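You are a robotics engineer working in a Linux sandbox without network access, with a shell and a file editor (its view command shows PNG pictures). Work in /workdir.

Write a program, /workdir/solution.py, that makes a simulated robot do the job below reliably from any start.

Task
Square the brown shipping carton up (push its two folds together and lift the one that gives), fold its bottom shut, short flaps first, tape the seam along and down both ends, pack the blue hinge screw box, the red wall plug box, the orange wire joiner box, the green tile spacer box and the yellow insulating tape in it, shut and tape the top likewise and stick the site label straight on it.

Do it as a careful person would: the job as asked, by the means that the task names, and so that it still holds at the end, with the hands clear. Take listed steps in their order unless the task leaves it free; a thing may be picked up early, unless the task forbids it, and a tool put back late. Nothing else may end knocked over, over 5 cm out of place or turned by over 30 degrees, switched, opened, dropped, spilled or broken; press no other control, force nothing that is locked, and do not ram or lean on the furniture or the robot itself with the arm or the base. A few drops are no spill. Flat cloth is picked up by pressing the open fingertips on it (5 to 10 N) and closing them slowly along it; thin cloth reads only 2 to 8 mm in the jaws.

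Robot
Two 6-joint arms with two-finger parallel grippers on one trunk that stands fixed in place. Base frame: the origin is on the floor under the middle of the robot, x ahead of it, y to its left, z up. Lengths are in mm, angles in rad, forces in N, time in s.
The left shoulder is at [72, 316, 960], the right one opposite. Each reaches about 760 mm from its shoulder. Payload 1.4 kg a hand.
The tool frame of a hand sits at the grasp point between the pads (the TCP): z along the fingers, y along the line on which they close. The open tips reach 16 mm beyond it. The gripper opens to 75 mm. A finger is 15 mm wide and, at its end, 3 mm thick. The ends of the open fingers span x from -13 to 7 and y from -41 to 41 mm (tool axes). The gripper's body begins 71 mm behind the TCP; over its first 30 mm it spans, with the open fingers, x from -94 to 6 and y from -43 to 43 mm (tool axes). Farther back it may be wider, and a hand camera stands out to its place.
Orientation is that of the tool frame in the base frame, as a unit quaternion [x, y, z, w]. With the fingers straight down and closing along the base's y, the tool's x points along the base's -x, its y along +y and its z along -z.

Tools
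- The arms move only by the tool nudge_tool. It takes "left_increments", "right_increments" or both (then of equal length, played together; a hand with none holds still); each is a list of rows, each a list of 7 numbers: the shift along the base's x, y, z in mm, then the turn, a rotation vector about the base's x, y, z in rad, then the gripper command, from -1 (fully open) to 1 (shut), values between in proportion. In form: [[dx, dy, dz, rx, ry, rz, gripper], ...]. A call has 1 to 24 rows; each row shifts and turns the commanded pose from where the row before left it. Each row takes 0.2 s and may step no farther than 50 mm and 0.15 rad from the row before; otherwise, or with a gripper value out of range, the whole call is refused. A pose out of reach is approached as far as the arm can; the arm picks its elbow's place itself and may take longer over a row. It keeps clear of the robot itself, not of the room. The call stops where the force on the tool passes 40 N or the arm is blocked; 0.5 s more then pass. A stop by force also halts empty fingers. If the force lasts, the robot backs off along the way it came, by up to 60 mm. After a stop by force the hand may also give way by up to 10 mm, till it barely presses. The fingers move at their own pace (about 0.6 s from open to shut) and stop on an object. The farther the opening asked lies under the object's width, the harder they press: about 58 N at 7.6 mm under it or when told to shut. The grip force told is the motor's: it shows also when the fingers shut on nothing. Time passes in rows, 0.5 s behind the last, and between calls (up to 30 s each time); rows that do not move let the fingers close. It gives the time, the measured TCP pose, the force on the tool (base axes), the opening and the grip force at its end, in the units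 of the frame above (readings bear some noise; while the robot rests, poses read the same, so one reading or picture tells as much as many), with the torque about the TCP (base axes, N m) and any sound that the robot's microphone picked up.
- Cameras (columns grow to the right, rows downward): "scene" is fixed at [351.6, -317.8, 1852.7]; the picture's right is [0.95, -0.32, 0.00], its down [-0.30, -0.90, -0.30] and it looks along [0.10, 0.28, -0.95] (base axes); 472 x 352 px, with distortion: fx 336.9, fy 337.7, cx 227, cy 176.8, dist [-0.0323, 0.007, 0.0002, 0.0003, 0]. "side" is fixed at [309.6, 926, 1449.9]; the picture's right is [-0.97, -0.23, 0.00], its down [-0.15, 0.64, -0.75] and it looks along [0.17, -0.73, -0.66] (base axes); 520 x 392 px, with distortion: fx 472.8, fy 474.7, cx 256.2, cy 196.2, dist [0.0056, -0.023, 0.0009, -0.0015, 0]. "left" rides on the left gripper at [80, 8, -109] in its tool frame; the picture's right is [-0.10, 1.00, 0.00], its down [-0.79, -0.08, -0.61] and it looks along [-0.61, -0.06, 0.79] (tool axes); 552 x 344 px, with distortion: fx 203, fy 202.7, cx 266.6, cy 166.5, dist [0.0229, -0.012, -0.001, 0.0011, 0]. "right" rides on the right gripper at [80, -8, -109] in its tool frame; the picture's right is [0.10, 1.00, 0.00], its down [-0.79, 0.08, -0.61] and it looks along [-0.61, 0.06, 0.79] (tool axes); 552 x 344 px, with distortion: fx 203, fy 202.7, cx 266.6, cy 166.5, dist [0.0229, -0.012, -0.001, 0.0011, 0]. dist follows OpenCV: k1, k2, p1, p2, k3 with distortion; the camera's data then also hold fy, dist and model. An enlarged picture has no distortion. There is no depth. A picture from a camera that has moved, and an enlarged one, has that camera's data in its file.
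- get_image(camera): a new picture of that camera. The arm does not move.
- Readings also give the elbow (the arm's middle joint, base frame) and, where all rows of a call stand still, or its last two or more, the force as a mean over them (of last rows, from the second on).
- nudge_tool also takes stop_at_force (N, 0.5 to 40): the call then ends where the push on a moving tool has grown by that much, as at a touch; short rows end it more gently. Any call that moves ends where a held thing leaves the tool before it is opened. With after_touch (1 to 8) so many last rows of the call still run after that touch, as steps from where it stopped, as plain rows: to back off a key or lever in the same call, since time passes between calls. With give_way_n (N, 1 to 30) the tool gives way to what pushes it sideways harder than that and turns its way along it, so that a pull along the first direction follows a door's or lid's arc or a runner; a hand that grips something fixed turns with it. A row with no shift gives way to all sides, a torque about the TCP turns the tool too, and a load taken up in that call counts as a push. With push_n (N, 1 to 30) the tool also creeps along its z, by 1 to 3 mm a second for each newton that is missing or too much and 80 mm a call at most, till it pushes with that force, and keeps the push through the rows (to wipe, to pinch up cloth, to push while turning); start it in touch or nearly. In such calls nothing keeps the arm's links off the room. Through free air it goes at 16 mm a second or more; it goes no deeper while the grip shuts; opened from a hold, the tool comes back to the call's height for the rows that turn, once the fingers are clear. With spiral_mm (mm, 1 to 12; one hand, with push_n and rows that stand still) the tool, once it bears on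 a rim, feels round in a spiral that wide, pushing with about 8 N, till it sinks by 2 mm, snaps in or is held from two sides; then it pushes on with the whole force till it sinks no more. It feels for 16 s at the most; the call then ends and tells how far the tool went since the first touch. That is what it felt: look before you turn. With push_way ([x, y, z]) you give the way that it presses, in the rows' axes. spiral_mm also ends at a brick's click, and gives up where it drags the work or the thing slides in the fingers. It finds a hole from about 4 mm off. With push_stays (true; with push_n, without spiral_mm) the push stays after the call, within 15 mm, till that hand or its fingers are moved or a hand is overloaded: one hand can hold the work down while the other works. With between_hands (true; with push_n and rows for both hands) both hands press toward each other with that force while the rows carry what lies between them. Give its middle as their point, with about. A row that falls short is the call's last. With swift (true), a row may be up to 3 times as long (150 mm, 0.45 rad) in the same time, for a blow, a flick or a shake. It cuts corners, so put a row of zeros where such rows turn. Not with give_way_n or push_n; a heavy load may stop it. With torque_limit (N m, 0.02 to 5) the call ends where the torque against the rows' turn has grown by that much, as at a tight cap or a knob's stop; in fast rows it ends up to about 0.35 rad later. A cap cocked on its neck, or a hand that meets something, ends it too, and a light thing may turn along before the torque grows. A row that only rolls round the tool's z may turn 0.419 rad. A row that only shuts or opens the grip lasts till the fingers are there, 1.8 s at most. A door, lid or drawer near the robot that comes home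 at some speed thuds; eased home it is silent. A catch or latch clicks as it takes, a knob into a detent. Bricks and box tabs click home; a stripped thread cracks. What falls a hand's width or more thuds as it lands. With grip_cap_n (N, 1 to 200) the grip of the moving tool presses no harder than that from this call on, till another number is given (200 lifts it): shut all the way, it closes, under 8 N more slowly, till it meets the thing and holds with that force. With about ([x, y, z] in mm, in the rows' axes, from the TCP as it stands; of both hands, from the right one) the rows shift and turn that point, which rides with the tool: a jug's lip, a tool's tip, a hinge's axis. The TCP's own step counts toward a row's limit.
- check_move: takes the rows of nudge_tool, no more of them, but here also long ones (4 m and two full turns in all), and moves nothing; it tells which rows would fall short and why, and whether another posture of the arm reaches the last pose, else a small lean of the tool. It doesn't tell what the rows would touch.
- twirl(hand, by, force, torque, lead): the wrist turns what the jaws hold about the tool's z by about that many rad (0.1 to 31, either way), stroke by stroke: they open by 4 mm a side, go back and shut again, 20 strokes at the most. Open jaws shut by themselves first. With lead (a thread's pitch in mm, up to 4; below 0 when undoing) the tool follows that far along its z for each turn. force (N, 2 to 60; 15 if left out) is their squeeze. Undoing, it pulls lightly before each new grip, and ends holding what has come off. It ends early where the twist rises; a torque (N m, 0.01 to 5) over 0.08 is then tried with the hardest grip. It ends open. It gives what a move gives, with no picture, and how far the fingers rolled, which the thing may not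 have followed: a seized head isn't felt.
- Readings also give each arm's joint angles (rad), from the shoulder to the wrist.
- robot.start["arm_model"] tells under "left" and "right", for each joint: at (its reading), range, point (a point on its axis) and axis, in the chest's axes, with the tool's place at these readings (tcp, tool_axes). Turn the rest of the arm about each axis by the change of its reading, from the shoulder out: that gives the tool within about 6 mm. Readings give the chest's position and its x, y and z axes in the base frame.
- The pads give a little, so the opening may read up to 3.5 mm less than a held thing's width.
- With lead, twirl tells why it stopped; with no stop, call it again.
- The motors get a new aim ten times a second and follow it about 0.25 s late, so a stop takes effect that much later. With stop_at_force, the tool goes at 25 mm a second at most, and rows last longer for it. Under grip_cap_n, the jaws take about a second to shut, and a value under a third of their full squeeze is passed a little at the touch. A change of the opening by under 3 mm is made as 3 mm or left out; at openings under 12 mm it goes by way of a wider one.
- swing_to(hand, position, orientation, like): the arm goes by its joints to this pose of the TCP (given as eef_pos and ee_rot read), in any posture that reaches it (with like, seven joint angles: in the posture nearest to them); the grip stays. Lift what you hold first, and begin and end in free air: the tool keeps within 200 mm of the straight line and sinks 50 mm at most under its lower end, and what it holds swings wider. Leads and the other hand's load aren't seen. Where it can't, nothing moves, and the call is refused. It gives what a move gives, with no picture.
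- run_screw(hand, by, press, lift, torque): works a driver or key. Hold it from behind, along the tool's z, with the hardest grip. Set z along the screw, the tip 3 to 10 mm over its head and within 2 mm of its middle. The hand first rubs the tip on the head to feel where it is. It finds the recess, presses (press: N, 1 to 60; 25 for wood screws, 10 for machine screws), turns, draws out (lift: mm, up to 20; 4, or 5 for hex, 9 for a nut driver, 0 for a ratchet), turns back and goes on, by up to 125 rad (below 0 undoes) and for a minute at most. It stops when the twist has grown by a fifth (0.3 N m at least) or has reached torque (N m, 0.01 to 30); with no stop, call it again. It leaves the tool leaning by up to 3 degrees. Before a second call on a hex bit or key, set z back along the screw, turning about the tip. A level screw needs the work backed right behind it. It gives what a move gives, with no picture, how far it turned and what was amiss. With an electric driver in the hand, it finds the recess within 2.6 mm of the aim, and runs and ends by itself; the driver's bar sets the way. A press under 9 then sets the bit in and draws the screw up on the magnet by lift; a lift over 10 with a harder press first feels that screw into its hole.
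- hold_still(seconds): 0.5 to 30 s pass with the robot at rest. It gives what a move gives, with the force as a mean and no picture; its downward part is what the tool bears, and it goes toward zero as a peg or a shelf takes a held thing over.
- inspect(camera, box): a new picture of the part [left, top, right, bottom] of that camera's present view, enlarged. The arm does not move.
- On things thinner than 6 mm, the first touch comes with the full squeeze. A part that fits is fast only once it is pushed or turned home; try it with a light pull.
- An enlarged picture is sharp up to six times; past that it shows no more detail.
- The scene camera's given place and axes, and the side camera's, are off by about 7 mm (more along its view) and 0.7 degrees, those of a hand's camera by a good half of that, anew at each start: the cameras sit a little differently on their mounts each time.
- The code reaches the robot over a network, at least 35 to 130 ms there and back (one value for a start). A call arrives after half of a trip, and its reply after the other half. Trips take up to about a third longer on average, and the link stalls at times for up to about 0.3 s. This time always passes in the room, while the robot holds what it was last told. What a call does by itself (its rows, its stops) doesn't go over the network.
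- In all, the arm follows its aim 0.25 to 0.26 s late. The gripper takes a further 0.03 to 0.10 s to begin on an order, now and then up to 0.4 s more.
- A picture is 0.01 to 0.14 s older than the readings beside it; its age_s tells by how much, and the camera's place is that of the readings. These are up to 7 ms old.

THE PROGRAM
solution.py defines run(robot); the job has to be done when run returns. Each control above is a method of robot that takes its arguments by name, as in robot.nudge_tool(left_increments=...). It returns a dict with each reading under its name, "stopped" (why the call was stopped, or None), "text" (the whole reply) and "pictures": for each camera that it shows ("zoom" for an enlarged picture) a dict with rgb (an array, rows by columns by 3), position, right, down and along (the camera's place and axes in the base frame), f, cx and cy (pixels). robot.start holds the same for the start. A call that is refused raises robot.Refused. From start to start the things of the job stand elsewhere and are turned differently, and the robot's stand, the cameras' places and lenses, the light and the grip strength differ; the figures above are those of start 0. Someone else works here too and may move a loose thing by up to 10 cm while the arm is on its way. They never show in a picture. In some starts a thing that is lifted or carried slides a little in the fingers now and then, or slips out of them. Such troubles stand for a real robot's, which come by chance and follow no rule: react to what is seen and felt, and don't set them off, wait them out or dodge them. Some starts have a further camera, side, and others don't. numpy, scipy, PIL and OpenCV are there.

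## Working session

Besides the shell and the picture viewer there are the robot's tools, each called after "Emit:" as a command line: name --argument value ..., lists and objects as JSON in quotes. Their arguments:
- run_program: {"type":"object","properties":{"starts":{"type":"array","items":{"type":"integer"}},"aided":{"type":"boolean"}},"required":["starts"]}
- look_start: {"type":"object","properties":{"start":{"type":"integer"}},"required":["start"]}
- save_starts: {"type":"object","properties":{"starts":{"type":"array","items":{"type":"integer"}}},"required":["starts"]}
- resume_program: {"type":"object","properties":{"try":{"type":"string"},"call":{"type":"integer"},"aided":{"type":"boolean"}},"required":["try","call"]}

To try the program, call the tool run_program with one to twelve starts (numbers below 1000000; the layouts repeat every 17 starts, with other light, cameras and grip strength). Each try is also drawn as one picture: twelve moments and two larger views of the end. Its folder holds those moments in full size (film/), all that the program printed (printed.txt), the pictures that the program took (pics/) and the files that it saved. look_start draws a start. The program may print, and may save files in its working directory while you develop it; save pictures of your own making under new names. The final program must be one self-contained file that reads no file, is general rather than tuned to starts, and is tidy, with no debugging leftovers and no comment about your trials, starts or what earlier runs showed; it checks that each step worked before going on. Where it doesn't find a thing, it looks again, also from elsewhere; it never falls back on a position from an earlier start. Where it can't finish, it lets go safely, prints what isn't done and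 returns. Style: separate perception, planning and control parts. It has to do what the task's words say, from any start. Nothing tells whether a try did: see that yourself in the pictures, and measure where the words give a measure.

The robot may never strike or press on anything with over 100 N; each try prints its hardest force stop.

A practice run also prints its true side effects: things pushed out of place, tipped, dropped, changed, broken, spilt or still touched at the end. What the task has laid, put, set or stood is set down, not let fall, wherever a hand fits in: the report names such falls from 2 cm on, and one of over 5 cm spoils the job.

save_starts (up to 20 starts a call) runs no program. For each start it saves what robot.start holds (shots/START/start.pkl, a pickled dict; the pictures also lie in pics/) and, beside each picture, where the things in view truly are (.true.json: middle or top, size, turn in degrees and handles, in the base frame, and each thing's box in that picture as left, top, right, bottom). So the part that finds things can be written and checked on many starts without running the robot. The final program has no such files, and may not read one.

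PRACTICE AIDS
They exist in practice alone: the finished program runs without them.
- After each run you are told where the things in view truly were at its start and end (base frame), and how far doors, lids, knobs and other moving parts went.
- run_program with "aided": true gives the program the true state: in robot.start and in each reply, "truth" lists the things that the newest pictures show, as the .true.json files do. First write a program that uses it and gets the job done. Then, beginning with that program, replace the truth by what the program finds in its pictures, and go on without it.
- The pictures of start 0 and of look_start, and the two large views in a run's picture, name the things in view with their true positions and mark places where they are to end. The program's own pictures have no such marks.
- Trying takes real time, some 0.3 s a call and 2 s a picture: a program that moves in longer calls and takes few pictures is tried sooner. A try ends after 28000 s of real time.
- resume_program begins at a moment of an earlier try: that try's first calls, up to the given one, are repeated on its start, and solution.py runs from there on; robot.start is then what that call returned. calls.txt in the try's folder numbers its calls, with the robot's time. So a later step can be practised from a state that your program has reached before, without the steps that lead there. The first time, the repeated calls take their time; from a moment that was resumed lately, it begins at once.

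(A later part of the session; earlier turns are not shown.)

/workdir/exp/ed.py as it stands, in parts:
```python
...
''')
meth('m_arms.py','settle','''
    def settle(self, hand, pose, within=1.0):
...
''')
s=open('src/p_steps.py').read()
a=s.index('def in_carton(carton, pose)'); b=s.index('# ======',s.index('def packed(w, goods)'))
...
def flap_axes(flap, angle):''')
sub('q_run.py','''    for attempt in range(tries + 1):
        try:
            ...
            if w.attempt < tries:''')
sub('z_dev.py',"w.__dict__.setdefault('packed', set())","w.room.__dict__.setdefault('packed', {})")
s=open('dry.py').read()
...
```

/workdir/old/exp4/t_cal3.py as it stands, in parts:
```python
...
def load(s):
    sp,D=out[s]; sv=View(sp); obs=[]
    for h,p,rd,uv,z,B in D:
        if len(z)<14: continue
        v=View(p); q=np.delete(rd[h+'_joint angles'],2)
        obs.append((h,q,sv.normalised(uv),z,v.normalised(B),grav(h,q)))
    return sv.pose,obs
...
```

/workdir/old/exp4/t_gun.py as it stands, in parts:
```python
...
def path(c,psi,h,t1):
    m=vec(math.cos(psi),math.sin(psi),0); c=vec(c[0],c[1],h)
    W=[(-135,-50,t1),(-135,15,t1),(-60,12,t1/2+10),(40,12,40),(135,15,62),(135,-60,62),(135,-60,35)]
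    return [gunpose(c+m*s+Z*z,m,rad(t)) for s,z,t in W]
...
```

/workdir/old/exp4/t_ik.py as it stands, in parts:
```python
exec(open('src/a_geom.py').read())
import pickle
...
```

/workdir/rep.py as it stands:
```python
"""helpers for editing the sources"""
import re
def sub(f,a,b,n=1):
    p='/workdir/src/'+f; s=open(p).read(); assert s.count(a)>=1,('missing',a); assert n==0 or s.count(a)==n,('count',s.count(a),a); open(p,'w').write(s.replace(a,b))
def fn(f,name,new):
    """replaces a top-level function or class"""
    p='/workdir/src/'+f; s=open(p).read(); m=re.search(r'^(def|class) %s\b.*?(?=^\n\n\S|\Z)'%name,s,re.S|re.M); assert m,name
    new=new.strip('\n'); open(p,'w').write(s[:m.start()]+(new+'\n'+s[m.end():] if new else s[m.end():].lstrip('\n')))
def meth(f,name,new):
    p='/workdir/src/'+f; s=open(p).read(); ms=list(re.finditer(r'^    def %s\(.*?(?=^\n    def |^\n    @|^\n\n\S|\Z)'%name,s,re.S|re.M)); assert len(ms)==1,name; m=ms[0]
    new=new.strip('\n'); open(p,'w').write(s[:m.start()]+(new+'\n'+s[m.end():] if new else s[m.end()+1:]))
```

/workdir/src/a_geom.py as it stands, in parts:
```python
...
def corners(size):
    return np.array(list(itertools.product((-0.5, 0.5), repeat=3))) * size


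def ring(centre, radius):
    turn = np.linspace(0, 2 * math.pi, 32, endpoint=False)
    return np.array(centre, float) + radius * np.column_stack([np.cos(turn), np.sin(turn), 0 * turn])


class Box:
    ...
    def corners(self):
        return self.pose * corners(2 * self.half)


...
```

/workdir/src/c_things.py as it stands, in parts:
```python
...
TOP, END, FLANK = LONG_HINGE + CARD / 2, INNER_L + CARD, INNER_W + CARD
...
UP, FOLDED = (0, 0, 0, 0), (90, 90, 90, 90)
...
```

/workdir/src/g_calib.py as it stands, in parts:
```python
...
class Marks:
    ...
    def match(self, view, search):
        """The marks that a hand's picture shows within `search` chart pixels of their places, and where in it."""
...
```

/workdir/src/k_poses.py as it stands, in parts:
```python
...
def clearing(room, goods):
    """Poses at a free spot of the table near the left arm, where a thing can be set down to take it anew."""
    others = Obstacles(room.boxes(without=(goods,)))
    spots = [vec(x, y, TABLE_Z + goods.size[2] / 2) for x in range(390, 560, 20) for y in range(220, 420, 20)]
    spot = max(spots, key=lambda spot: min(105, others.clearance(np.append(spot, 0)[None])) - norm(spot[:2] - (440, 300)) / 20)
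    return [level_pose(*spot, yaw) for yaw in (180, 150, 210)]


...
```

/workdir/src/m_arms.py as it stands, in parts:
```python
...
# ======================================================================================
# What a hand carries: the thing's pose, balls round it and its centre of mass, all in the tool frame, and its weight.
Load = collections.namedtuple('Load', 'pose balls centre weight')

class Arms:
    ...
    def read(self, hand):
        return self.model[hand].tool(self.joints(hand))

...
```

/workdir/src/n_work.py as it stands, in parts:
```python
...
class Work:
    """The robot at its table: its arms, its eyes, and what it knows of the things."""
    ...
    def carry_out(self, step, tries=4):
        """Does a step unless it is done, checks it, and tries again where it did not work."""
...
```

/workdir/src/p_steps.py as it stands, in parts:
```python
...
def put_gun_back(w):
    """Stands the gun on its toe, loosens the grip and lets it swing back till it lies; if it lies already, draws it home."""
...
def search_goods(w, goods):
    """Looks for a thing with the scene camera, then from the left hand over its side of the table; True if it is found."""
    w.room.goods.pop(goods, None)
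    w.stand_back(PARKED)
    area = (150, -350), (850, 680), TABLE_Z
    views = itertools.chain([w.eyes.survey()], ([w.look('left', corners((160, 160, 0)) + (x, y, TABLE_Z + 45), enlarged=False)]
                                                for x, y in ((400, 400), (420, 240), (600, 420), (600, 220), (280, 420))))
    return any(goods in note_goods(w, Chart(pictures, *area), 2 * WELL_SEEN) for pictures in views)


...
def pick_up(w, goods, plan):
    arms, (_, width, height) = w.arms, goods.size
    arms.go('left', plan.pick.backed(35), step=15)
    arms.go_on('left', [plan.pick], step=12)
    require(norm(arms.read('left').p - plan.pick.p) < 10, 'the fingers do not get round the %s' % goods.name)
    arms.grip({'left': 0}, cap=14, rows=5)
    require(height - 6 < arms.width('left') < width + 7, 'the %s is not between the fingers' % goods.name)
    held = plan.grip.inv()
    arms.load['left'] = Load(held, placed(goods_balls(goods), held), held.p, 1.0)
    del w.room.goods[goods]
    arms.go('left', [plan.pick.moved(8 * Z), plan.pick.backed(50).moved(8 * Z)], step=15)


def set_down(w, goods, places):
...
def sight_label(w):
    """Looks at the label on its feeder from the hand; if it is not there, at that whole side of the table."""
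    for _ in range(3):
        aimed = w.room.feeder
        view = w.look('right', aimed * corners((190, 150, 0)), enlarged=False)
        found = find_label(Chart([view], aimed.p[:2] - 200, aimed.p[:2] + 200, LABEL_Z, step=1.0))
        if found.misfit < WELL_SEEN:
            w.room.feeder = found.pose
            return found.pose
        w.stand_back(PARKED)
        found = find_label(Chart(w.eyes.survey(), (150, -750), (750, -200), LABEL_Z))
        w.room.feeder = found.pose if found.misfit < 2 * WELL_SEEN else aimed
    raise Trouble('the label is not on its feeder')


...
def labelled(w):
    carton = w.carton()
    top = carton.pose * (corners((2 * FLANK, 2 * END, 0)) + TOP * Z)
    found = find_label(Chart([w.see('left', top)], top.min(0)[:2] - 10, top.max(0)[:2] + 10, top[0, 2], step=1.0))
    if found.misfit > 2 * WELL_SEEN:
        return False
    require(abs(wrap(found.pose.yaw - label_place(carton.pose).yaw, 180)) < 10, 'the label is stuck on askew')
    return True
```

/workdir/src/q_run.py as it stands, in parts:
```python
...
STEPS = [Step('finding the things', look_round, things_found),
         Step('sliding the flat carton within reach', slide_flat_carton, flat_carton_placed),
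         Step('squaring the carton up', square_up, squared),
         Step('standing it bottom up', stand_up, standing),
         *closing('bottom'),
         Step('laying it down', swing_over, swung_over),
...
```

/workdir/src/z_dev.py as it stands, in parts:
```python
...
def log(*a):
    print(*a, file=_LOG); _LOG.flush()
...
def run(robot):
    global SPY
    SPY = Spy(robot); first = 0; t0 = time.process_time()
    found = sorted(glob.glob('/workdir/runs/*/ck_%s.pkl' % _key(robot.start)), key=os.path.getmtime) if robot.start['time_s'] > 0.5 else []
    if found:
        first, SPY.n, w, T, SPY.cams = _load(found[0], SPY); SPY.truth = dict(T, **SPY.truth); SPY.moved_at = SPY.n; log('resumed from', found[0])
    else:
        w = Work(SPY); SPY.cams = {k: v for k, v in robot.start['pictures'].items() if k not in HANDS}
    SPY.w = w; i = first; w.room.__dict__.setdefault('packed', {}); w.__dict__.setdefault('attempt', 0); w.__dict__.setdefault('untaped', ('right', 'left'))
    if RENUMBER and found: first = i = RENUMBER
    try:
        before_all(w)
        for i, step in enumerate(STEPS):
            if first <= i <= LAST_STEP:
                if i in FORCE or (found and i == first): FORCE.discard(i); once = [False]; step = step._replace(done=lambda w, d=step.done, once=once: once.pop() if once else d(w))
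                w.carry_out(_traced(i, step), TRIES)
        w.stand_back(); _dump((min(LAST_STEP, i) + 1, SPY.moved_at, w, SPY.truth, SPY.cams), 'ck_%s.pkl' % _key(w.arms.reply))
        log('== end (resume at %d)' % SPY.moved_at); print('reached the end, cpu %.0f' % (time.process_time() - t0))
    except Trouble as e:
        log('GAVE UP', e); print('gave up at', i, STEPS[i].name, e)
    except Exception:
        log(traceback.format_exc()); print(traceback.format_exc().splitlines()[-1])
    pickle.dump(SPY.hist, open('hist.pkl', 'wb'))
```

View /workdir/v/a.png

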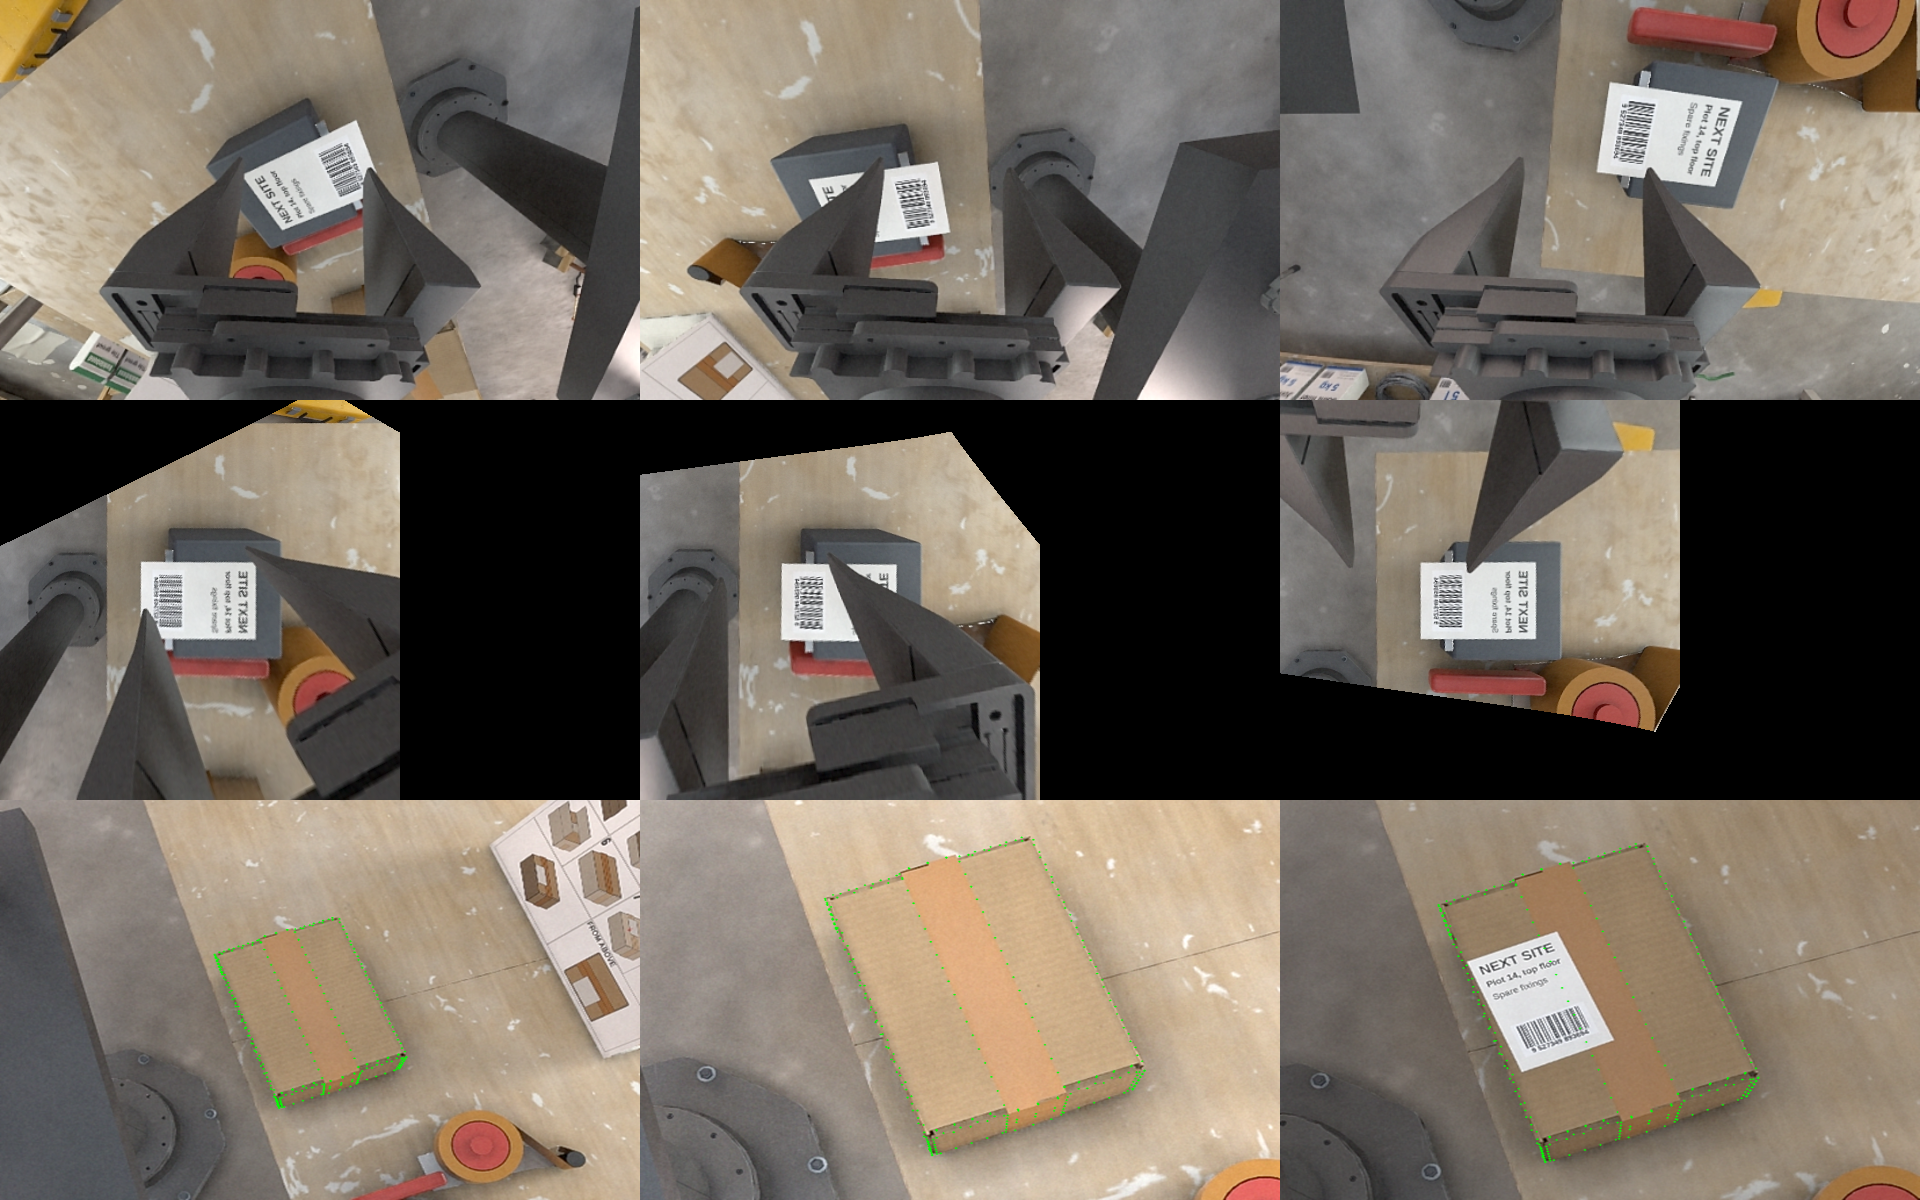

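```bash
cd /workdir; sed -n 1,34p src/a_geom.py; sed -n 120,135p src/a_geom.py; python3 - <<'E'
from rep import *
sub('a_geom.py','''def ring(centre''','''def lattice(length, width):
    """Points all over a level rectangle."""
    return np.array([(x, y, 0) for x in np.linspace(-length / 2, length / 2, 9) for y in np.linspace(-width / 2, width / 2, 9)])


def ring(centre''')
sub('p_steps.py',"aimed * corners((190, 150, 0))","aimed * lattice(170, 130)")
sub('p_steps.py',"(corners((2 * FLANK, 2 * END, 0)) + TOP * Z)","(lattice(2 * FLANK, 2 * END) + TOP * Z)")
sub('p_steps.py',"corners((160, 160, 0)) + (x, y","lattice(160, 160) + (x, y")
sub('m_arms.py',"""# What a hand carries: the thing's pose, balls round it and its centre of mass, all in the tool frame, and its weight.
Load = collections.namedtuple('Load', 'pose balls centre weight')""","""# What a hand carries: the thing's pose, balls round it and its centre of mass, all in the tool frame, and its weight.
Load = collections.namedtuple('Load', 'pose balls centre weight goods', defaults=[None])""")
sub('p_steps.py',"held.p, 1.0)","held.p, 1.0, goods)")
fn('q_run.py','run','''
def let_go(w):
    """Sets down what the hands still hold and takes them out of the work."""
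    def set_goods_down():
        if w.arms.load['left']:
            set_down(w, w.arms.load['left'].goods, clearing(w.room, w.arms.load['left'].goods))

    def set_gun_down():
        if w.arms.load['right']:
            put_gun_back(w)

    for act in (w.recover, set_goods_down, set_gun_down, w.stand_back):
        try:
            act()
        except Trouble as trouble:
            print('While letting go: %s.' % trouble)


def run(robot):
    w = Work(robot)
    for index, step in enumerate(STEPS):
        try:
            w.carry_out(step)
        except Trouble as trouble:
            print('Gave up at %s: %s.' % (step.name, trouble))
            print('Not done: %s.' % '; '.join(dict.fromkeys(step.name for step in STEPS[index:])))
            break
    let_go(w)
''')
sub('z_dev.py',"""log('GAVE UP', e); print('gave up at', i, STEPS[i].name, e)""","""log('GAVE UP', e); print('gave up at', i, STEPS[i].name, e)""")
E
./dry.py 0 8 | tail -12;  ./cfg.sh "LAST_STEP=26; ASSIST={'carton'}; TRIES=3"
```

```text
"""Makes up a shipping carton, packs it, tapes it shut and labels it, with two arms.

The file has four parts: models (geometry, robot, things), perception, planning and control.
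Lengths are in mm and forces in N. Joint angles are in rad, all other angles in degrees.
"""
import collections
import copy
import functools
import itertools
import math
import re

import cv2
import numpy as np
from scipy.optimize import least_squares
from scipy.spatial.distance import cdist
from scipy.spatial.transform import Rotation


class Trouble(Exception):
    """Something did not go as planned."""


def require(condition, complaint):
    if not condition:
        raise Trouble(complaint)


# ======================================================================================
# MODELS: geometry
# ======================================================================================
X, Y, Z = np.eye(3)
rad, deg = math.radians, math.degrees

def heading(pitch, azimuth=0.0, roll=0.0):
    """Tool axes with the fingers pitched down and swung to the left; unrolled, the camera is under the hand."""
    return rot(Z, azimuth) @ rot(Y, 90 + pitch) @ rot(Z, roll)


def corners(size):
    return np.array(list(itertools.product((-0.5, 0.5), repeat=3))) * size


def ring(centre, radius):
    turn = np.linspace(0, 2 * math.pi, 32, endpoint=False)
    return np.array(centre, float) + radius * np.column_stack([np.cos(turn), np.sin(turn), 0 * turn])


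class Box:
    """A box of the given size round a pose."""
2 carton:4 lo L8:4
9 fold_long_flaps:10 rc L0:-8 L8:-8
9 fold_long_flaps:33 lc L0:-13 L8:-13
9 fold_long_flaps:34 lc L0:-13 L8:-13
16 second go L0 L8
24 fold_long_flaps:10 rc L0:-8 L8:-8
24 fold_long_flaps:33 lc L0:-13 L8:-13
24 fold_long_flaps:34 lc L0:-13 L8:-13
25 tape_left_half:6 lo L0:5 L8:5
25 tape_left_half:9 lo L0:5 L8:5
25 tape_left_half:17 lo L0:5 L8:5
calls/robot s/cpu 0:311/779/34 8:311/773/33
```

Emit:
run_program --starts '[1,2,3,4,5,6]' --aided true

```text
start 1: the program ran to its end; ended at 1073 s after 469 calls; force stops 0; side effects: none; picture: runs/069_start1/film.png
truly, at the start (base frame, mm): brown shipping carton middle [470.0, 50.0, 742.0], turned -90.0 degrees; blue hinge screw box middle [350.0, 421.0, 759.0], turned -91.0 degrees; brown shipping carton inside top [425.0, 50.0, 828.0], turned -90.0 degrees; red wall plug box middle [390.0, 245.0, 760.0], turned -2.0 degrees; orange wire joiner box middle [492.0, 441.0, 758.0], turned -33.0 degrees; green tile spacer box middle [606.0, 247.0, 757.0], turned 48.0 degrees; yellow insulating tape middle [635.0, 362.0, 749.0], turned -11.0 degrees; site label middle [390.0, -465.0, 815.0], turned -90.0 degrees; brown shipping carton back bottom flap middle [376.0, -120.0, 752.0], turned to 0.0 degrees (shut 90.0, open 0.0); brown shipping carton right bottom flap middle [380.0, -155.0, 745.0], turned to -0.0 degrees (shut 90.0, open 0.0); brown shipping carton left bottom flap middle [380.0, 85.0, 749.0], turned to 0.0 degrees (shut 90.0, open 0.0); brown shipping carton front bottom flap middle [376.0, 50.0, 742.0], turned to 0.0 degrees (shut 90.0, open 0.0); brown shipping carton back wall middle [470.0, -120.0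, 752.0], turned to 178.0 degrees (shut 90.0, open 0.0); brown shipping carton left wall middle [470.0, 85.0, 749.0], turned to 2.0 degrees (shut 90.0, open 0.0); brown shipping carton right wall middle [470.0, -155.0, 745.0], turned to 2.0 degrees (shut 90.0, open 0.0); brown shipping carton left top flap middle [560.0, 85.0, 749.0], turned to 0.0 degrees (shut 90.0, open 0.0)
truly, at the end (base frame, mm): brown shipping carton middle [537.0, -18.0, 792.0], turned -92.0 degrees; brown shipping carton inside top [451.0, -15.0, 748.0], turned -92.0 degrees; red wall plug box middle [420.0, -85.0, 767.0], turned -89.0 degrees; orange wire joiner box middle [496.0, 12.0, 764.0], turned -92.0 degrees; green tile spacer box middle [420.0, 14.0, 764.0], turned -92.0 degrees; yellow insulating tape middle [459.0, -80.0, 796.0], turned -104.0 degrees; site label middle [413.0, -14.0, 845.0], turned -2.0 degrees; label feeder middle [416.0, -465.0, 777.0], turned -90.0 degrees; red tape gun middle [496.0, -335.0, 769.0], turned 0.0 degrees
truly, parts that move: brown shipping carton back bottom flap turns from 90 (shut) to 0 (open) degrees: 0 at the start, -13.6 to 90.3 on the way, 90 at the end; brown shipping carton right bottom flap turns from 90 (shut) to 0 (open) degrees: -0 at the start, -0 to 121.4 on the way, 89.7 at the end; brown shipping carton left bottom flap turns from 90 (shut) to 0 (open) degrees: 0 at the start, 0 to 122.6 on the way, 89.7 at the end; brown shipping carton front bottom flap turns from 90 (shut) to 0 (open) degrees: 0 at the start, -0.2 to 90.3 on the way, 90 at the end; brown shipping carton back wall turns from 90 (shut) to 0 (open) degrees: 178 at the start, 45 to 178 on the way, 91.6 at the end; brown shipping carton left wall turns from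 90 (shut) to 0 (open) degrees: 2 at the start, 2 to 89.7 on the way, 88.4 at the end; brown shipping carton right wall turns from 90 (shut) to 0 (open) degrees: 2 at the start, 2 to 135 on the way, 88.4 at the end; brown shipping carton left top flap turns from 90 (shut) to 0 (open) degrees: 0 at the start, 0 to 122.2 on the way, 89.9 at the end
reached the end, cpu 75

start 2: the program ran to its end; ended at 1156 s after 520 calls; force stops 0; side effects: none; picture: runs/069_start2/film.png
truly, at the start (base frame, mm): brown shipping carton middle [465.0, 7.0, 742.0], turned -100.0 degrees; blue hinge screw box middle [430.0, 344.0, 759.0], turned 139.0 degrees; brown shipping carton inside top [421.0, 15.0, 828.0], turned -100.0 degrees; red wall plug box middle [298.0, 207.0, 760.0], turned 111.0 degrees; orange wire joiner box middle [410.0, 226.0, 758.0], turned 11.0 degrees; green tile spacer box middle [541.0, 203.0, 757.0], turned -175.0 degrees; yellow insulating tape middle [597.0, 291.0, 749.0], turned 1.0 degrees; site label middle [363.0, -529.0, 815.0], turned -84.0 degrees; brown shipping carton back bottom flap middle [343.0, -143.0, 752.0], turned to 0.0 degrees (shut 90.0, open 0.0); brown shipping carton left bottom flap middle [383.0, 58.0, 749.0], turned to 0.0 degrees (shut 90.0, open 0.0); brown shipping carton right bottom flap middle [340.0, -179.0, 745.0], turned to -0.0 degrees (shut 90.0, open 0.0); brown shipping carton front bottom flap middle [373.0, 24.0, 742.0], turned to 0.0 degrees (shut 90.0, open 0.0); brown shipping carton back wall middle [435.0, -160.0, 752.0], turned to 178.0 degrees (shut 90.0, open 0.0); brown shipping carton left wall middle [471.0, 42.0, 749.0], turned to 2.0 degrees (shut 90.0, open 0.0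); brown shipping carton right wall middle [429.0, -195.0, 745.0], turned to 2.0 degrees (shut 90.0, open 0.0); brown shipping carton back top flap middle [527.0, -176.0, 752.0], turned to 0.0 degrees (shut 90.0, open 0.0)
truly, at the end (base frame, mm): brown shipping carton middle [593.0, 213.0, 792.0], turned -129.0 degrees; brown shipping carton inside top [525.0, 268.0, 748.0], turned -129.0 degrees; red wall plug box middle [460.0, 234.0, 767.0], turned 50.0 degrees; orange wire joiner box middle [581.0, 257.0, 764.0], turned -132.0 degrees; green tile spacer box middle [521.0, 305.0, 763.0], turned 50.0 degrees; yellow insulating tape middle [494.0, 214.0, 796.0], turned -55.0 degrees; site label middle [363.0, -529.0, 815.0], turned -84.0 degrees; brown shipping carton right wall middle [447.0, 172.0, 792.0], turned to 88.7 degrees (shut 90.0, open 0.0); brown shipping carton right top flap middle [474.0, 206.0, 839.0], turned to 89.9 degrees (shut 90.0, open 0.0); brown shipping carton right bottom flap middle [474.0, 206.0, 745.0], turned to 89.7 degrees (shut 90.0, open 0.0); brown shipping carton back top flap middle [489.0, 293.0, 843.0], turned to 90.2 degrees (shut 90.0, open 0.0); brown shipping carton back wall middle [456.0, 320.0, 792.0], turned to 91.3 degrees (shut 90.0, open 0.0); brown shipping carton front top flap middle [559.0, 240.0, 843.0], turned to 90.1 degrees (shut 90.0, open 0.0); brown shipping carton back bottom flap middle [489.0, 293.0, 742.0], turned to 90.0 degrees (shut 90.0, open 0.0); brown shipping carton front bottom flap middle [559.0, 240.0, 742.0], turned to 90.0 degrees (shut 90.0, open 0.0); brown shipping carton left top flap middle [575.0, 327.0, 839.0], turned to 89.9 degrees (shut 90.0, open 0.0)
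truly, parts that move: brown shipping carton back bottom flap turns from 90 (shut) to 0 (open) degrees: 0 at the start, -13.6 to 90.3 on the way, 90 at the end; brown shipping carton left bottom flap turns from 90 (shut) to 0 (open) degrees: 0 at the start, -0.2 to 120.7 on the way, 89.7 at the end; brown shipping carton right bottom flap turns from 90 (shut) to 0 (open) degrees: -0 at the start, -0.1 to 120.7 on the way, 89.7 at the end; brown shipping carton front bottom flap turns from 90 (shut) to 0 (open) degrees: 0 at the start, -2.3 to 90.3 on the way, 90 at the end; brown shipping carton back wall turns from 90 (shut) to 0 (open) degrees: 178 at the start, 45 to 178 on the way, 91.3 at the end; brown shipping carton left wall turns from 90 (shut) to 0 (open) degrees: 2 at the start, 2 to 90.4 on the way, 88.7 at the end; brown shipping carton right wall turns from 90 (shut) to 0 (open) degrees: 2 at the start, 2 to 135 on the way, 88.7 at the end; brown shipping carton back top flap turns from 90 (shut) to 0 (open) degrees: 0 at the start, -1.4 to 90.3 on the way, 90.2 at the end
gave up at 25 taping the top the left hand does not reach there

start 3: the program ran to its end; ended at 698 s after 378 calls; force stops 0; side effects: none; picture: runs/069_start3/film.png
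truly, at the start (base frame, mm): brown shipping carton middle [405.0, -25.0, 742.0], turned -73.0 degrees; blue hinge screw box middle [632.0, 261.0, 759.0], turned 175.0 degrees; brown shipping carton inside top [362.0, -38.0, 828.0], turned -73.0 degrees; red wall plug box middle [317.0, 290.0, 760.0], turned 79.0 degrees; orange wire joiner box middle [415.0, 285.0, 758.0], turned -32.0 degrees; green tile spacer box middle [428.0, 180.0, 757.0], turned 72.0 degrees; yellow insulating tape middle [676.0, 352.0, 749.0], turned 29.0 degrees; site label middle [512.0, -556.0, 815.0], turned -129.0 degrees; brown shipping carton left wall middle [395.0, 9.0, 749.0], turned to 2.0 degrees (shut 90.0, open 0.0); brown shipping carton left top flap middle [481.0, 35.0, 749.0], turned to 0.0 degrees (shut 90.0, open 0.0); brown shipping carton left bottom flap middle [309.0, -18.0, 749.0], turned to 0.0 degrees (shut 90.0, open 0.0); brown shipping carton front top flap middle [495.0, 3.0, 742.0], turned to 0.0 degrees (shut 90.0, open 0.0); brown shipping carton right bottom flap middle [380.0, -247.0, 745.0], turned to -0.0 degrees (shut 90.0, open 0.0); brown shipping carton front bottom flap middle [315.0, -53.0, 742.0], turned to 0.0 degrees (shut 90.0, open 0.0); brown shipping carton back bottom flap middle [366.0, -215.0, 752.0], turned to 0.0 degrees (shut 90.0, open 0.0); red tape gun middle [530.0, -385.0, 769.0], turned 10.0 degrees
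truly, at the end (base frame, mm): brown shipping carton middle [347.0, -11.0, 876.0], turned -89.0 degrees; blue hinge screw box middle [632.0, 261.0, 759.0], turned 175.0 degrees; brown shipping carton inside top [434.0, -9.0, 921.0], turned -89.0 degrees; red wall plug box middle [317.0, 290.0, 760.0], turned 79.0 degrees; orange wire joiner box middle [418.0, 297.0, 758.0], turned -27.0 degrees; green tile spacer box middle [400.0, 232.0, 757.0], turned 63.0 degrees; yellow insulating tape middle [676.0, 352.0, 749.0], turned 29.0 degrees; site label middle [512.0, -556.0, 815.0], turned -129.0 degrees; brown shipping carton right wall middle [437.0, -133.0, 876.0], turned to 88.5 degrees (shut 90.0, open 0.0); brown shipping carton right bottom flap middle [437.0, -90.0, 923.0], turned to 89.9 degrees (shut 90.0, open 0.0); brown shipping carton right top flap middle [436.0, -131.0, 787.0], turned to 2.6 degrees (shut 90.0, open 0.0); brown shipping carton front bottom flap middle [391.0, -10.0, 927.0], turned to 90.2 degrees (shut 90.0, open 0.0); brown shipping carton back bottom flap middle [478.0, -13.0, 927.0], turned to 90.2 degrees (shut 90.0, open 0.0); red tape gun middle [555.0, -282.0, 789.0], turned -71.0 degrees; brown shipping carton back wall middle [521.0, -12.0, 876.0], turned to 91.5 degrees (shut 90.0, open 0.0); brown shipping carton front top flap middle [347.0, -11.0, 783.0], turned to -0.1 degrees (shut 90.0, open 0.0)
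truly, parts that move: brown shipping carton left wall turns from 90 (shut) to 0 (open) degrees: 2 at the start, 2 to 89.1 on the way, 88.5 at the end; brown shipping carton left top flap turns from 90 (shut) to 0 (open) degrees: 0 at the start, 0 to 1.1 on the way, 1.1 at the end; brown shipping carton left bottom flap turns from 90 (shut) to 0 (open) degrees: 0 at the start, -0.2 to 121.3 on the way, 89.9 at the end; brown shipping carton front top flap turns from 90 (shut) to 0 (open) degrees: 0 at the start, -5.5 to 2.2 on the way, -0.1 at the end; brown shipping carton right bottom flap turns from 90 (shut) to 0 (open) degrees: -0 at the start, -0 to 119.7 on the way, 89.9 at the end; brown shipping carton front bottom flap turns from 90 (shut) to 0 (open) degrees: 0 at the start, -1.7 to 90.3 on the way, 90.2 at the end; brown shipping carton back bottom flap turns from 90 (shut) to 0 (open) degrees: 0 at the start, -13.8 to 90.3 on the way, 90.2 at the end; brown shipping carton back wall turns from 90 (shut) to 0 (open) degrees: 178 at the start, 45 to 178 on the way, 91.5 at the end
gave up at 10 taping the bottom the tape gun is not to be found

start 4: the program ran to its end; ended at 151 s after 68 calls; force stops 0; side effects: none; picture: runs/069_start4/film.png
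truly, at the start (base frame, mm): brown shipping carton middle [499.0, 107.0, 742.0], turned -83.0 degrees; blue hinge screw box middle [369.0, 294.0, 759.0], turned 110.0 degrees; brown shipping carton inside top [455.0, 101.0, 828.0], turned -83.0 degrees; red wall plug box middle [479.0, 466.0, 760.0], turned 114.0 degrees; orange wire joiner box middle [537.0, 361.0, 758.0], turned -15.0 degrees; green tile spacer box middle [357.0, 452.0, 757.0], turned -69.0 degrees; yellow insulating tape middle [637.0, 421.0, 749.0], turned -110.0 degrees; site label middle [426.0, -443.0, 815.0], turned -72.0 degrees; label feeder middle [451.0, -435.0, 777.0], turned -72.0 degrees; brown shipping carton right bottom flap middle [436.0, -108.0, 745.0], turned to -0.0 degrees (shut 90.0, open 0.0); red tape gun middle [564.0, -235.0, 769.0], turned -2.0 degrees; brown shipping carton back bottom flap middle [428.0, -74.0, 752.0], turned to 0.0 degrees (shut 90.0, open 0.0); brown shipping carton back wall middle [521.0, -62.0, 752.0], turned to 178.0 degrees (shut 90.0, open 0.0)
truly, at the end (base frame, mm): brown shipping carton middle [500.0, 114.0, 742.0], turned -82.0 degrees; blue hinge screw box middle [369.0, 294.0, 759.0], turned 110.0 degrees; brown shipping carton inside top [456.0, 109.0, 828.0], turned -82.0 degrees; red wall plug box middle [479.0, 466.0, 760.0], turned 114.0 degrees; orange wire joiner box middle [537.0, 361.0, 758.0], turned -15.0 degrees; green tile spacer box middle [357.0, 452.0, 757.0], turned -69.0 degrees; yellow insulating tape middle [637.0, 421.0, 749.0], turned -110.0 degrees; site label middle [426.0, -443.0, 815.0], turned -72.0 degrees; label feeder middle [451.0, -435.0, 777.0], turned -72.0 degrees
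truly, parts that move: brown shipping carton right bottom flap turns from 90 (shut) to 0 (open) degrees: -0 at the start, -0 to -0 on the way, -0 at the end; brown shipping carton back bottom flap turns from 90 (shut) to 0 (open) degrees: 0 at the start, 0 to 0 on the way, 0 at the end; brown shipping carton back wall turns from 90 (shut) to 0 (open) degrees: 178 at the start, 178 to 178 on the way, 178 at the end; brown shipping carton left bottom flap turns from 90 (shut) to 0 (open) degrees: 0 at the start, 0 to 0 on the way, 0 at the end; brown shipping carton left wall turns from 90 (shut) to 0 (open) degrees: 2 at the start, 2 to 2 on the way, 2 at the end; brown shipping carton front bottom flap turns from 90 (shut) to 0 (open) degrees: 0 at the start, 0 to 0 on the way, 0 at the end; brown shipping carton left top flap turns from 90 (shut) to 0 (open) degrees: 0 at the start, 0 to 0 on the way, 0 at the end; brown shipping carton front top flap turns from 90 (shut) to 0 (open) degrees: 0 at the start, 0 to 0 on the way, 0 at the end
gave up at 1 sliding the flat carton within reach sliding the flat carton within reach did not work

start 5: the program ran to its end; ended at 153 s after 66 calls; force stops 0; side effects: none; picture: runs/069_start5/film.png
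truly, at the start (base frame, mm): brown shipping carton middle [370.0, 0.0, 742.0], turned -90.0 degrees; blue hinge screw box middle [293.0, 357.0, 759.0], turned 36.0 degrees; brown shipping carton inside top [325.0, 0.0, 828.0], turned -90.0 degrees; red wall plug box middle [255.0, 186.0, 760.0], turned 117.0 degrees; orange wire joiner box middle [459.0, 380.0, 758.0], turned -22.0 degrees; green tile spacer box middle [366.0, 179.0, 757.0], turned -135.0 degrees; yellow insulating tape middle [540.0, 229.0, 749.0], turned -3.0 degrees; site label middle [290.0, -515.0, 815.0], turned -90.0 degrees; brown shipping carton back bottom flap middle [276.0, -170.0, 752.0], turned to 0.0 degrees (shut 90.0, open 0.0); brown shipping carton back wall middle [370.0, -170.0, 752.0], turned to 178.0 degrees (shut 90.0, open 0.0); brown shipping carton front bottom flap middle [276.0, 0.0, 742.0], turned to 0.0 degrees (shut 90.0, open 0.0); brown shipping carton left bottom flap middle [280.0, 35.0, 749.0], turned to 0.0 degrees (shut 90.0, open 0.0); brown shipping carton left wall middle [370.0, 35.0, 749.0], turned to 2.0 degrees (shut 90.0, open 0.0); brown shipping carton back top flap middle [464.0, -170.0, 752.0], turned to 0.0 degrees (shut 90.0, open 0.0); brown shipping carton front top flap middle [464.0, 0.0, 742.0], turned to 0.0 degrees (shut 90.0, open 0.0); brown shipping carton left top flap middle [460.0, 35.0, 749.0], turned to 0.0 degrees (shut 90.0, open 0.0)
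truly, at the end (base frame, mm): brown shipping carton middle [523.0, -3.0, 742.0], turned -91.0 degrees; blue hinge screw box middle [293.0, 357.0, 759.0], turned 36.0 degrees; brown shipping carton inside top [478.0, -2.0, 828.0], turned -91.0 degrees; red wall plug box middle [255.0, 186.0, 760.0], turned 117.0 degrees; orange wire joiner box middle [459.0, 380.0, 758.0], turned -22.0 degrees; green tile spacer box middle [366.0, 179.0, 757.0], turned -135.0 degrees; yellow insulating tape middle [540.0, 229.0, 749.0], turned -3.0 degrees; site label middle [290.0, -515.0, 815.0], turned -90.0 degrees; label feeder middle [316.0, -515.0, 777.0], turned -90.0 degrees; red tape gun middle [394.0, -391.0, 769.0], turned 2.0 degrees
truly, parts that move: brown shipping carton back bottom flap turns from 90 (shut) to 0 (open) degrees: 0 at the start, 0 to 0 on the way, 0 at the end; brown shipping carton back wall turns from 90 (shut) to 0 (open) degrees: 178 at the start, 178 to 178 on the way, 178 at the end; brown shipping carton front bottom flap turns from 90 (shut) to 0 (open) degrees: 0 at the start, 0 to 0 on the way, 0 at the end; brown shipping carton left bottom flap turns from 90 (shut) to 0 (open) degrees: 0 at the start, 0 to 0 on the way, 0 at the end; brown shipping carton left wall turns from 90 (shut) to 0 (open) degrees: 2 at the start, 2 to 2 on the way, 2 at the end; brown shipping carton back top flap turns from 90 (shut) to 0 (open) degrees: 0 at the start, 0 to 0 on the way, 0 at the end; brown shipping carton front top flap turns from 90 (shut) to 0 (open) degrees: 0 at the start, 0 to 0 on the way, 0 at the end; brown shipping carton left top flap turns from 90 (shut) to 0 (open) degrees: 0 at the start, 0 to 0 on the way, 0 at the end
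gave up at 1 sliding the flat carton within reach sliding the flat carton within reach did not work

start 6: the program ran to its end; ended at 1024 s after 529 calls; force stops 0; side effects: px gun is still touched; picture: runs/069_start6/film.png
truly, at the start (base frame, mm): brown shipping carton middle [381.0, 43.0, 742.0], turned -83.0 degrees; blue hinge screw box middle [375.0, 400.0, 759.0], turned -103.0 degrees; brown shipping carton inside top [337.0, 38.0, 828.0], turned -83.0 degrees; red wall plug box middle [339.0, 281.0, 760.0], turned -111.0 degrees; orange wire joiner box middle [573.0, 176.0, 758.0], turned 96.0 degrees; green tile spacer box middle [454.0, 230.0, 757.0], turned 12.0 degrees; yellow insulating tape middle [524.0, 382.0, 749.0], turned 116.0 degrees; site label middle [334.0, -505.0, 815.0], turned -113.0 degrees; brown shipping carton back bottom flap middle [308.0, -137.0, 752.0], turned to 0.0 degrees (shut 90.0, open 0.0); brown shipping carton front bottom flap middle [288.0, 32.0, 742.0], turned to 0.0 degrees (shut 90.0, open 0.0); brown shipping carton left bottom flap middle [288.0, 67.0, 749.0], turned to 0.0 degrees (shut 90.0, open 0.0); brown shipping carton back wall middle [401.0, -126.0, 752.0], turned to 178.0 degrees (shut 90.0, open 0.0); brown shipping carton left wall middle [377.0, 78.0, 749.0], turned to 2.0 degrees (shut 90.0, open 0.0); brown shipping carton back top flap middle [495.0, -114.0, 752.0], turned to 0.0 degrees (shut 90.0, open 0.0); brown shipping carton front top flap middle [474.0, 54.0, 742.0], turned to 0.0 degrees (shut 90.0, open 0.0); brown shipping carton left top flap middle [466.0, 89.0, 749.0], turned to 0.0 degrees (shut 90.0, open 0.0)
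truly, at the end (base frame, mm): brown shipping carton middle [529.0, -15.0, 792.0], turned -92.0 degrees; blue hinge screw box middle [492.0, -82.0, 766.0], turned 89.0 degrees; brown shipping carton inside top [443.0, -12.0, 748.0], turned -92.0 degrees; red wall plug box middle [411.0, -80.0, 767.0], turned 88.0 degrees; orange wire joiner box middle [497.0, 12.0, 764.0], turned -103.0 degrees; green tile spacer box middle [412.0, 18.0, 764.0], turned -91.0 degrees; yellow insulating tape middle [453.0, -75.0, 796.0], turned 100.0 degrees; site label middle [334.0, -505.0, 815.0], turned -113.0 degrees; label feeder middle [358.0, -515.0, 777.0], turned -113.0 degrees; red tape gun middle [225.0, -295.0, 763.0], turned 99.0 degrees
truly, parts that move: brown shipping carton back bottom flap turns from 90 (shut) to 0 (open) degrees: 0 at the start, -12.7 to 90.3 on the way, 90 at the end; brown shipping carton front bottom flap turns from 90 (shut) to 0 (open) degrees: 0 at the start, -1.7 to 90.3 on the way, 90 at the end; brown shipping carton left bottom flap turns from 90 (shut) to 0 (open) degrees: 0 at the start, -0.1 to 120.3 on the way, 89.7 at the end; brown shipping carton back wall turns from 90 (shut) to 0 (open) degrees: 178 at the start, 45 to 178 on the way, 91.6 at the end; brown shipping carton left wall turns from 90 (shut) to 0 (open) degrees: 2 at the start, 2 to 89.7 on the way, 88.4 at the end; brown shipping carton back top flap turns from 90 (shut) to 0 (open) degrees: 0 at the start, -1.9 to 90.3 on the way, 47.6 at the end; brown shipping carton front top flap turns from 90 (shut) to 0 (open) degrees: 0 at the start, -8.4 to 90.3 on the way, 52.8 at the end; brown shipping carton left top flap turns from 90 (shut) to 0 (open) degrees: 0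 at the start, 0 to 119.3 on the way, 88.7 at the end
gave up at 25 taping the top the tape gun is not to be found
```

```bash
cd /workdir; cat br; cat > ov <<'E'
#!/usr/bin/env python3
"""ov run: troubles, repeated steps and notes of each start"""
import sys,glob,re,os
for d in sorted(glob.glob('/workdir/runs/%s*'%sys.argv[1]),key=lambda s:int(s.split('start')[1])):
    L=open(d+'/log.txt').read().split('\n'); out=[]; step=None; last=''; n=0
    for i,l in enumerate(L):
        m=re.match(r'== (\d+) .*resume at (\d+)',l); c=re.match(r'#(\d+) (\S+)',l)
        if c: n=c.group(1); last=c.group(2)
        if m:
            if m.group(1)==step: out.append('%s: again @%s'%(step,m.group(2)))
            step=m.group(1)
        elif 'seen wrongly' in l: out.append('%s: #%s %s'%(step,n,L[i-1].strip().split(' fits')[0].replace('-0 ','0 ')))
        elif 'TROUBLE' in l: out.append('%s: #%s %s'%(step,n,l.split('TROUBLE at')[1].strip()))
        elif 'step failed' in l and 'TROUBLE' not in L[i-1]: out.append('%s: #%s %s'%(step,n,l.strip()[3:]))
        elif l.startswith(('GAVE','== end','Traceback')): out.append(l)
        elif c:
            x=re.sub(r'.*w\d+\.\d( \| [LS]\([^)]*\) y\S+ s\S+ \([^)]*\)( tilt\d+)?)?','',l).strip()
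            x=re.sub(r'heard: (rip|snap|, )+$','',x)
            if x and x!=l: out.append('%s: #%s %s %s'%(step,n,last,x[:110]))
    print('##',os.path.basename(d)); 
    for o in out[:int(sys.argv[2]) if len(sys.argv)>2 else 14]: print('  ',o)
E
chmod +x ov; ./ov 069 22
```

```text
#!/bin/bash
# br run [first last]: brief log
./lg $1 ${2:-0} ${3:-99} '^==|!!|SEEN|GAVE|Error|THINGS|CHECK' | sed -E 's/^== ([0-9]+) (.{0,22}).*\(resume at ([0-9]+).*/[\1 \2 @\3]/; s/ +SEEN .* TRUE / /' | awk '/^\[|^#####/{printf "\n"} {printf "%s", $0}END{printf "\n"}'
## 069_start1
   17: again @283
   25: #365 gap_to_edge:5 the tape gun is not in the hand
   == end (resume at 467)
## 069_start2
   2: #55 pin_lower_layer:4 left hand out of reach, approached as far as the arm can: row 6 (row 6: the arm would meet the robot's body; s
   2: #55 step failed: the move was stopped: out of reach
   2: again @59
   2: #64 pin_lower_layer:4 left hand out of reach, approached as far as the arm can: row 7 (row 7: the arm would meet the robot's body; s
   2: #64 step failed: the move was stopped: out of reach
   2: again @68
   17: again @324
   25: #436 tape_left_half:9 left hand out of reach, approached as far as the arm can: row 1 (row 1: the arm would meet the robot's body; s
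   25: #438 route:49 no free way for the left arm
   25: #449 step failed: no free way for the left arm
   25: #456 carton:14 the carton is not to be made out
   25: again @461
   25: #467 take_by_end_walls:3 the left hand does not reach there
   25: #470 take_by_end_walls:3 the left hand does not reach there
   25: #474 take_by_end_walls:3 the left hand does not reach there
   25: #478 take_by_end_walls:3 the left hand does not reach there
   25: #482 step failed: the left hand does not reach there
   25: again @490
   25: #494 take_by_end_walls:3 the left hand does not reach there
   25: #498 take_by_end_walls:3 the left hand does not reach there
   25: #502 take_by_end_walls:3 the left hand does not reach there
   25: #506 take_by_end_walls:3 the left hand does not reach there
## 069_start3
   10: #162 tape_left_half:3 the tape does not hold the flaps down
   10: #191 step failed: the tape does not hold the flaps down
   10: again @196
   10: #247 put_gun_back:9 stopped in row 24 (right hand): the held thing left the tool; the commanded pose is now the measured one
   10: #256 sight_gun:7 the tape gun is not to be found
   10: #269 sight_gun:7 the tape gun is not to be found
   10: #281 sight_gun:7 the tape gun is not to be found
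   10: #293 sight_gun:7 the tape gun is not to be found
   10: again @308
   10: #323 sight_gun:7 the tape gun is not to be found
   10: #335 sight_gun:7 the tape gun is not to be found
   10: #347 sight_gun:7 the tape gun is not to be found
   10: #359 sight_gun:7 the tape gun is not to be found
   10: #369 step failed: the tape gun is not to be found
   GAVE UP the tape gun is not to be found
## 069_start4
   1: again @51
   1: again @59
   GAVE UP sliding the flat carton within reach did not work
## 069_start5
   1: again @49
   1: again @57
   GAVE UP sliding the flat carton within reach did not work
## 069_start6
   14: #244 pick_up:6 the blue hinge screw box is not between the fingers
   14: again @247
   25: #383 take_gun:5 stopped in row 4 (right hand): the held thing left the tool; the commanded pose is now the measured one
   25: #390 sight_gun:7 the tape gun is not to be found
   25: #402 sight_gun:7 the tape gun is not to be found
   25: #414 sight_gun:7 the tape gun is not to be found
   25: #424 step failed: the tape gun is not to be found
   25: again @426
   25: #429 sight_gun:7 the tape gun is not to be found
   25: #441 sight_gun:7 the tape gun is not to be found
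   25: #453 sight_gun:7 the tape gun is not to be found
   25: #465 sight_gun:7 the tape gun is not to be found
   25: #475 step failed: the tape gun is not to be found
   25: again @477
   25: #480 sight_gun:7 the tape gun is not to be found
   25: #492 sight_gun:7 the tape gun is not to be found
   25: #504 sight_gun:7 the tape gun is not to be found
   25: #516 sight_gun:7 the tape gun is not to be found
   25: #526 step failed: the tape gun is not to be found
   GAVE UP the tape gun is not to be found
```

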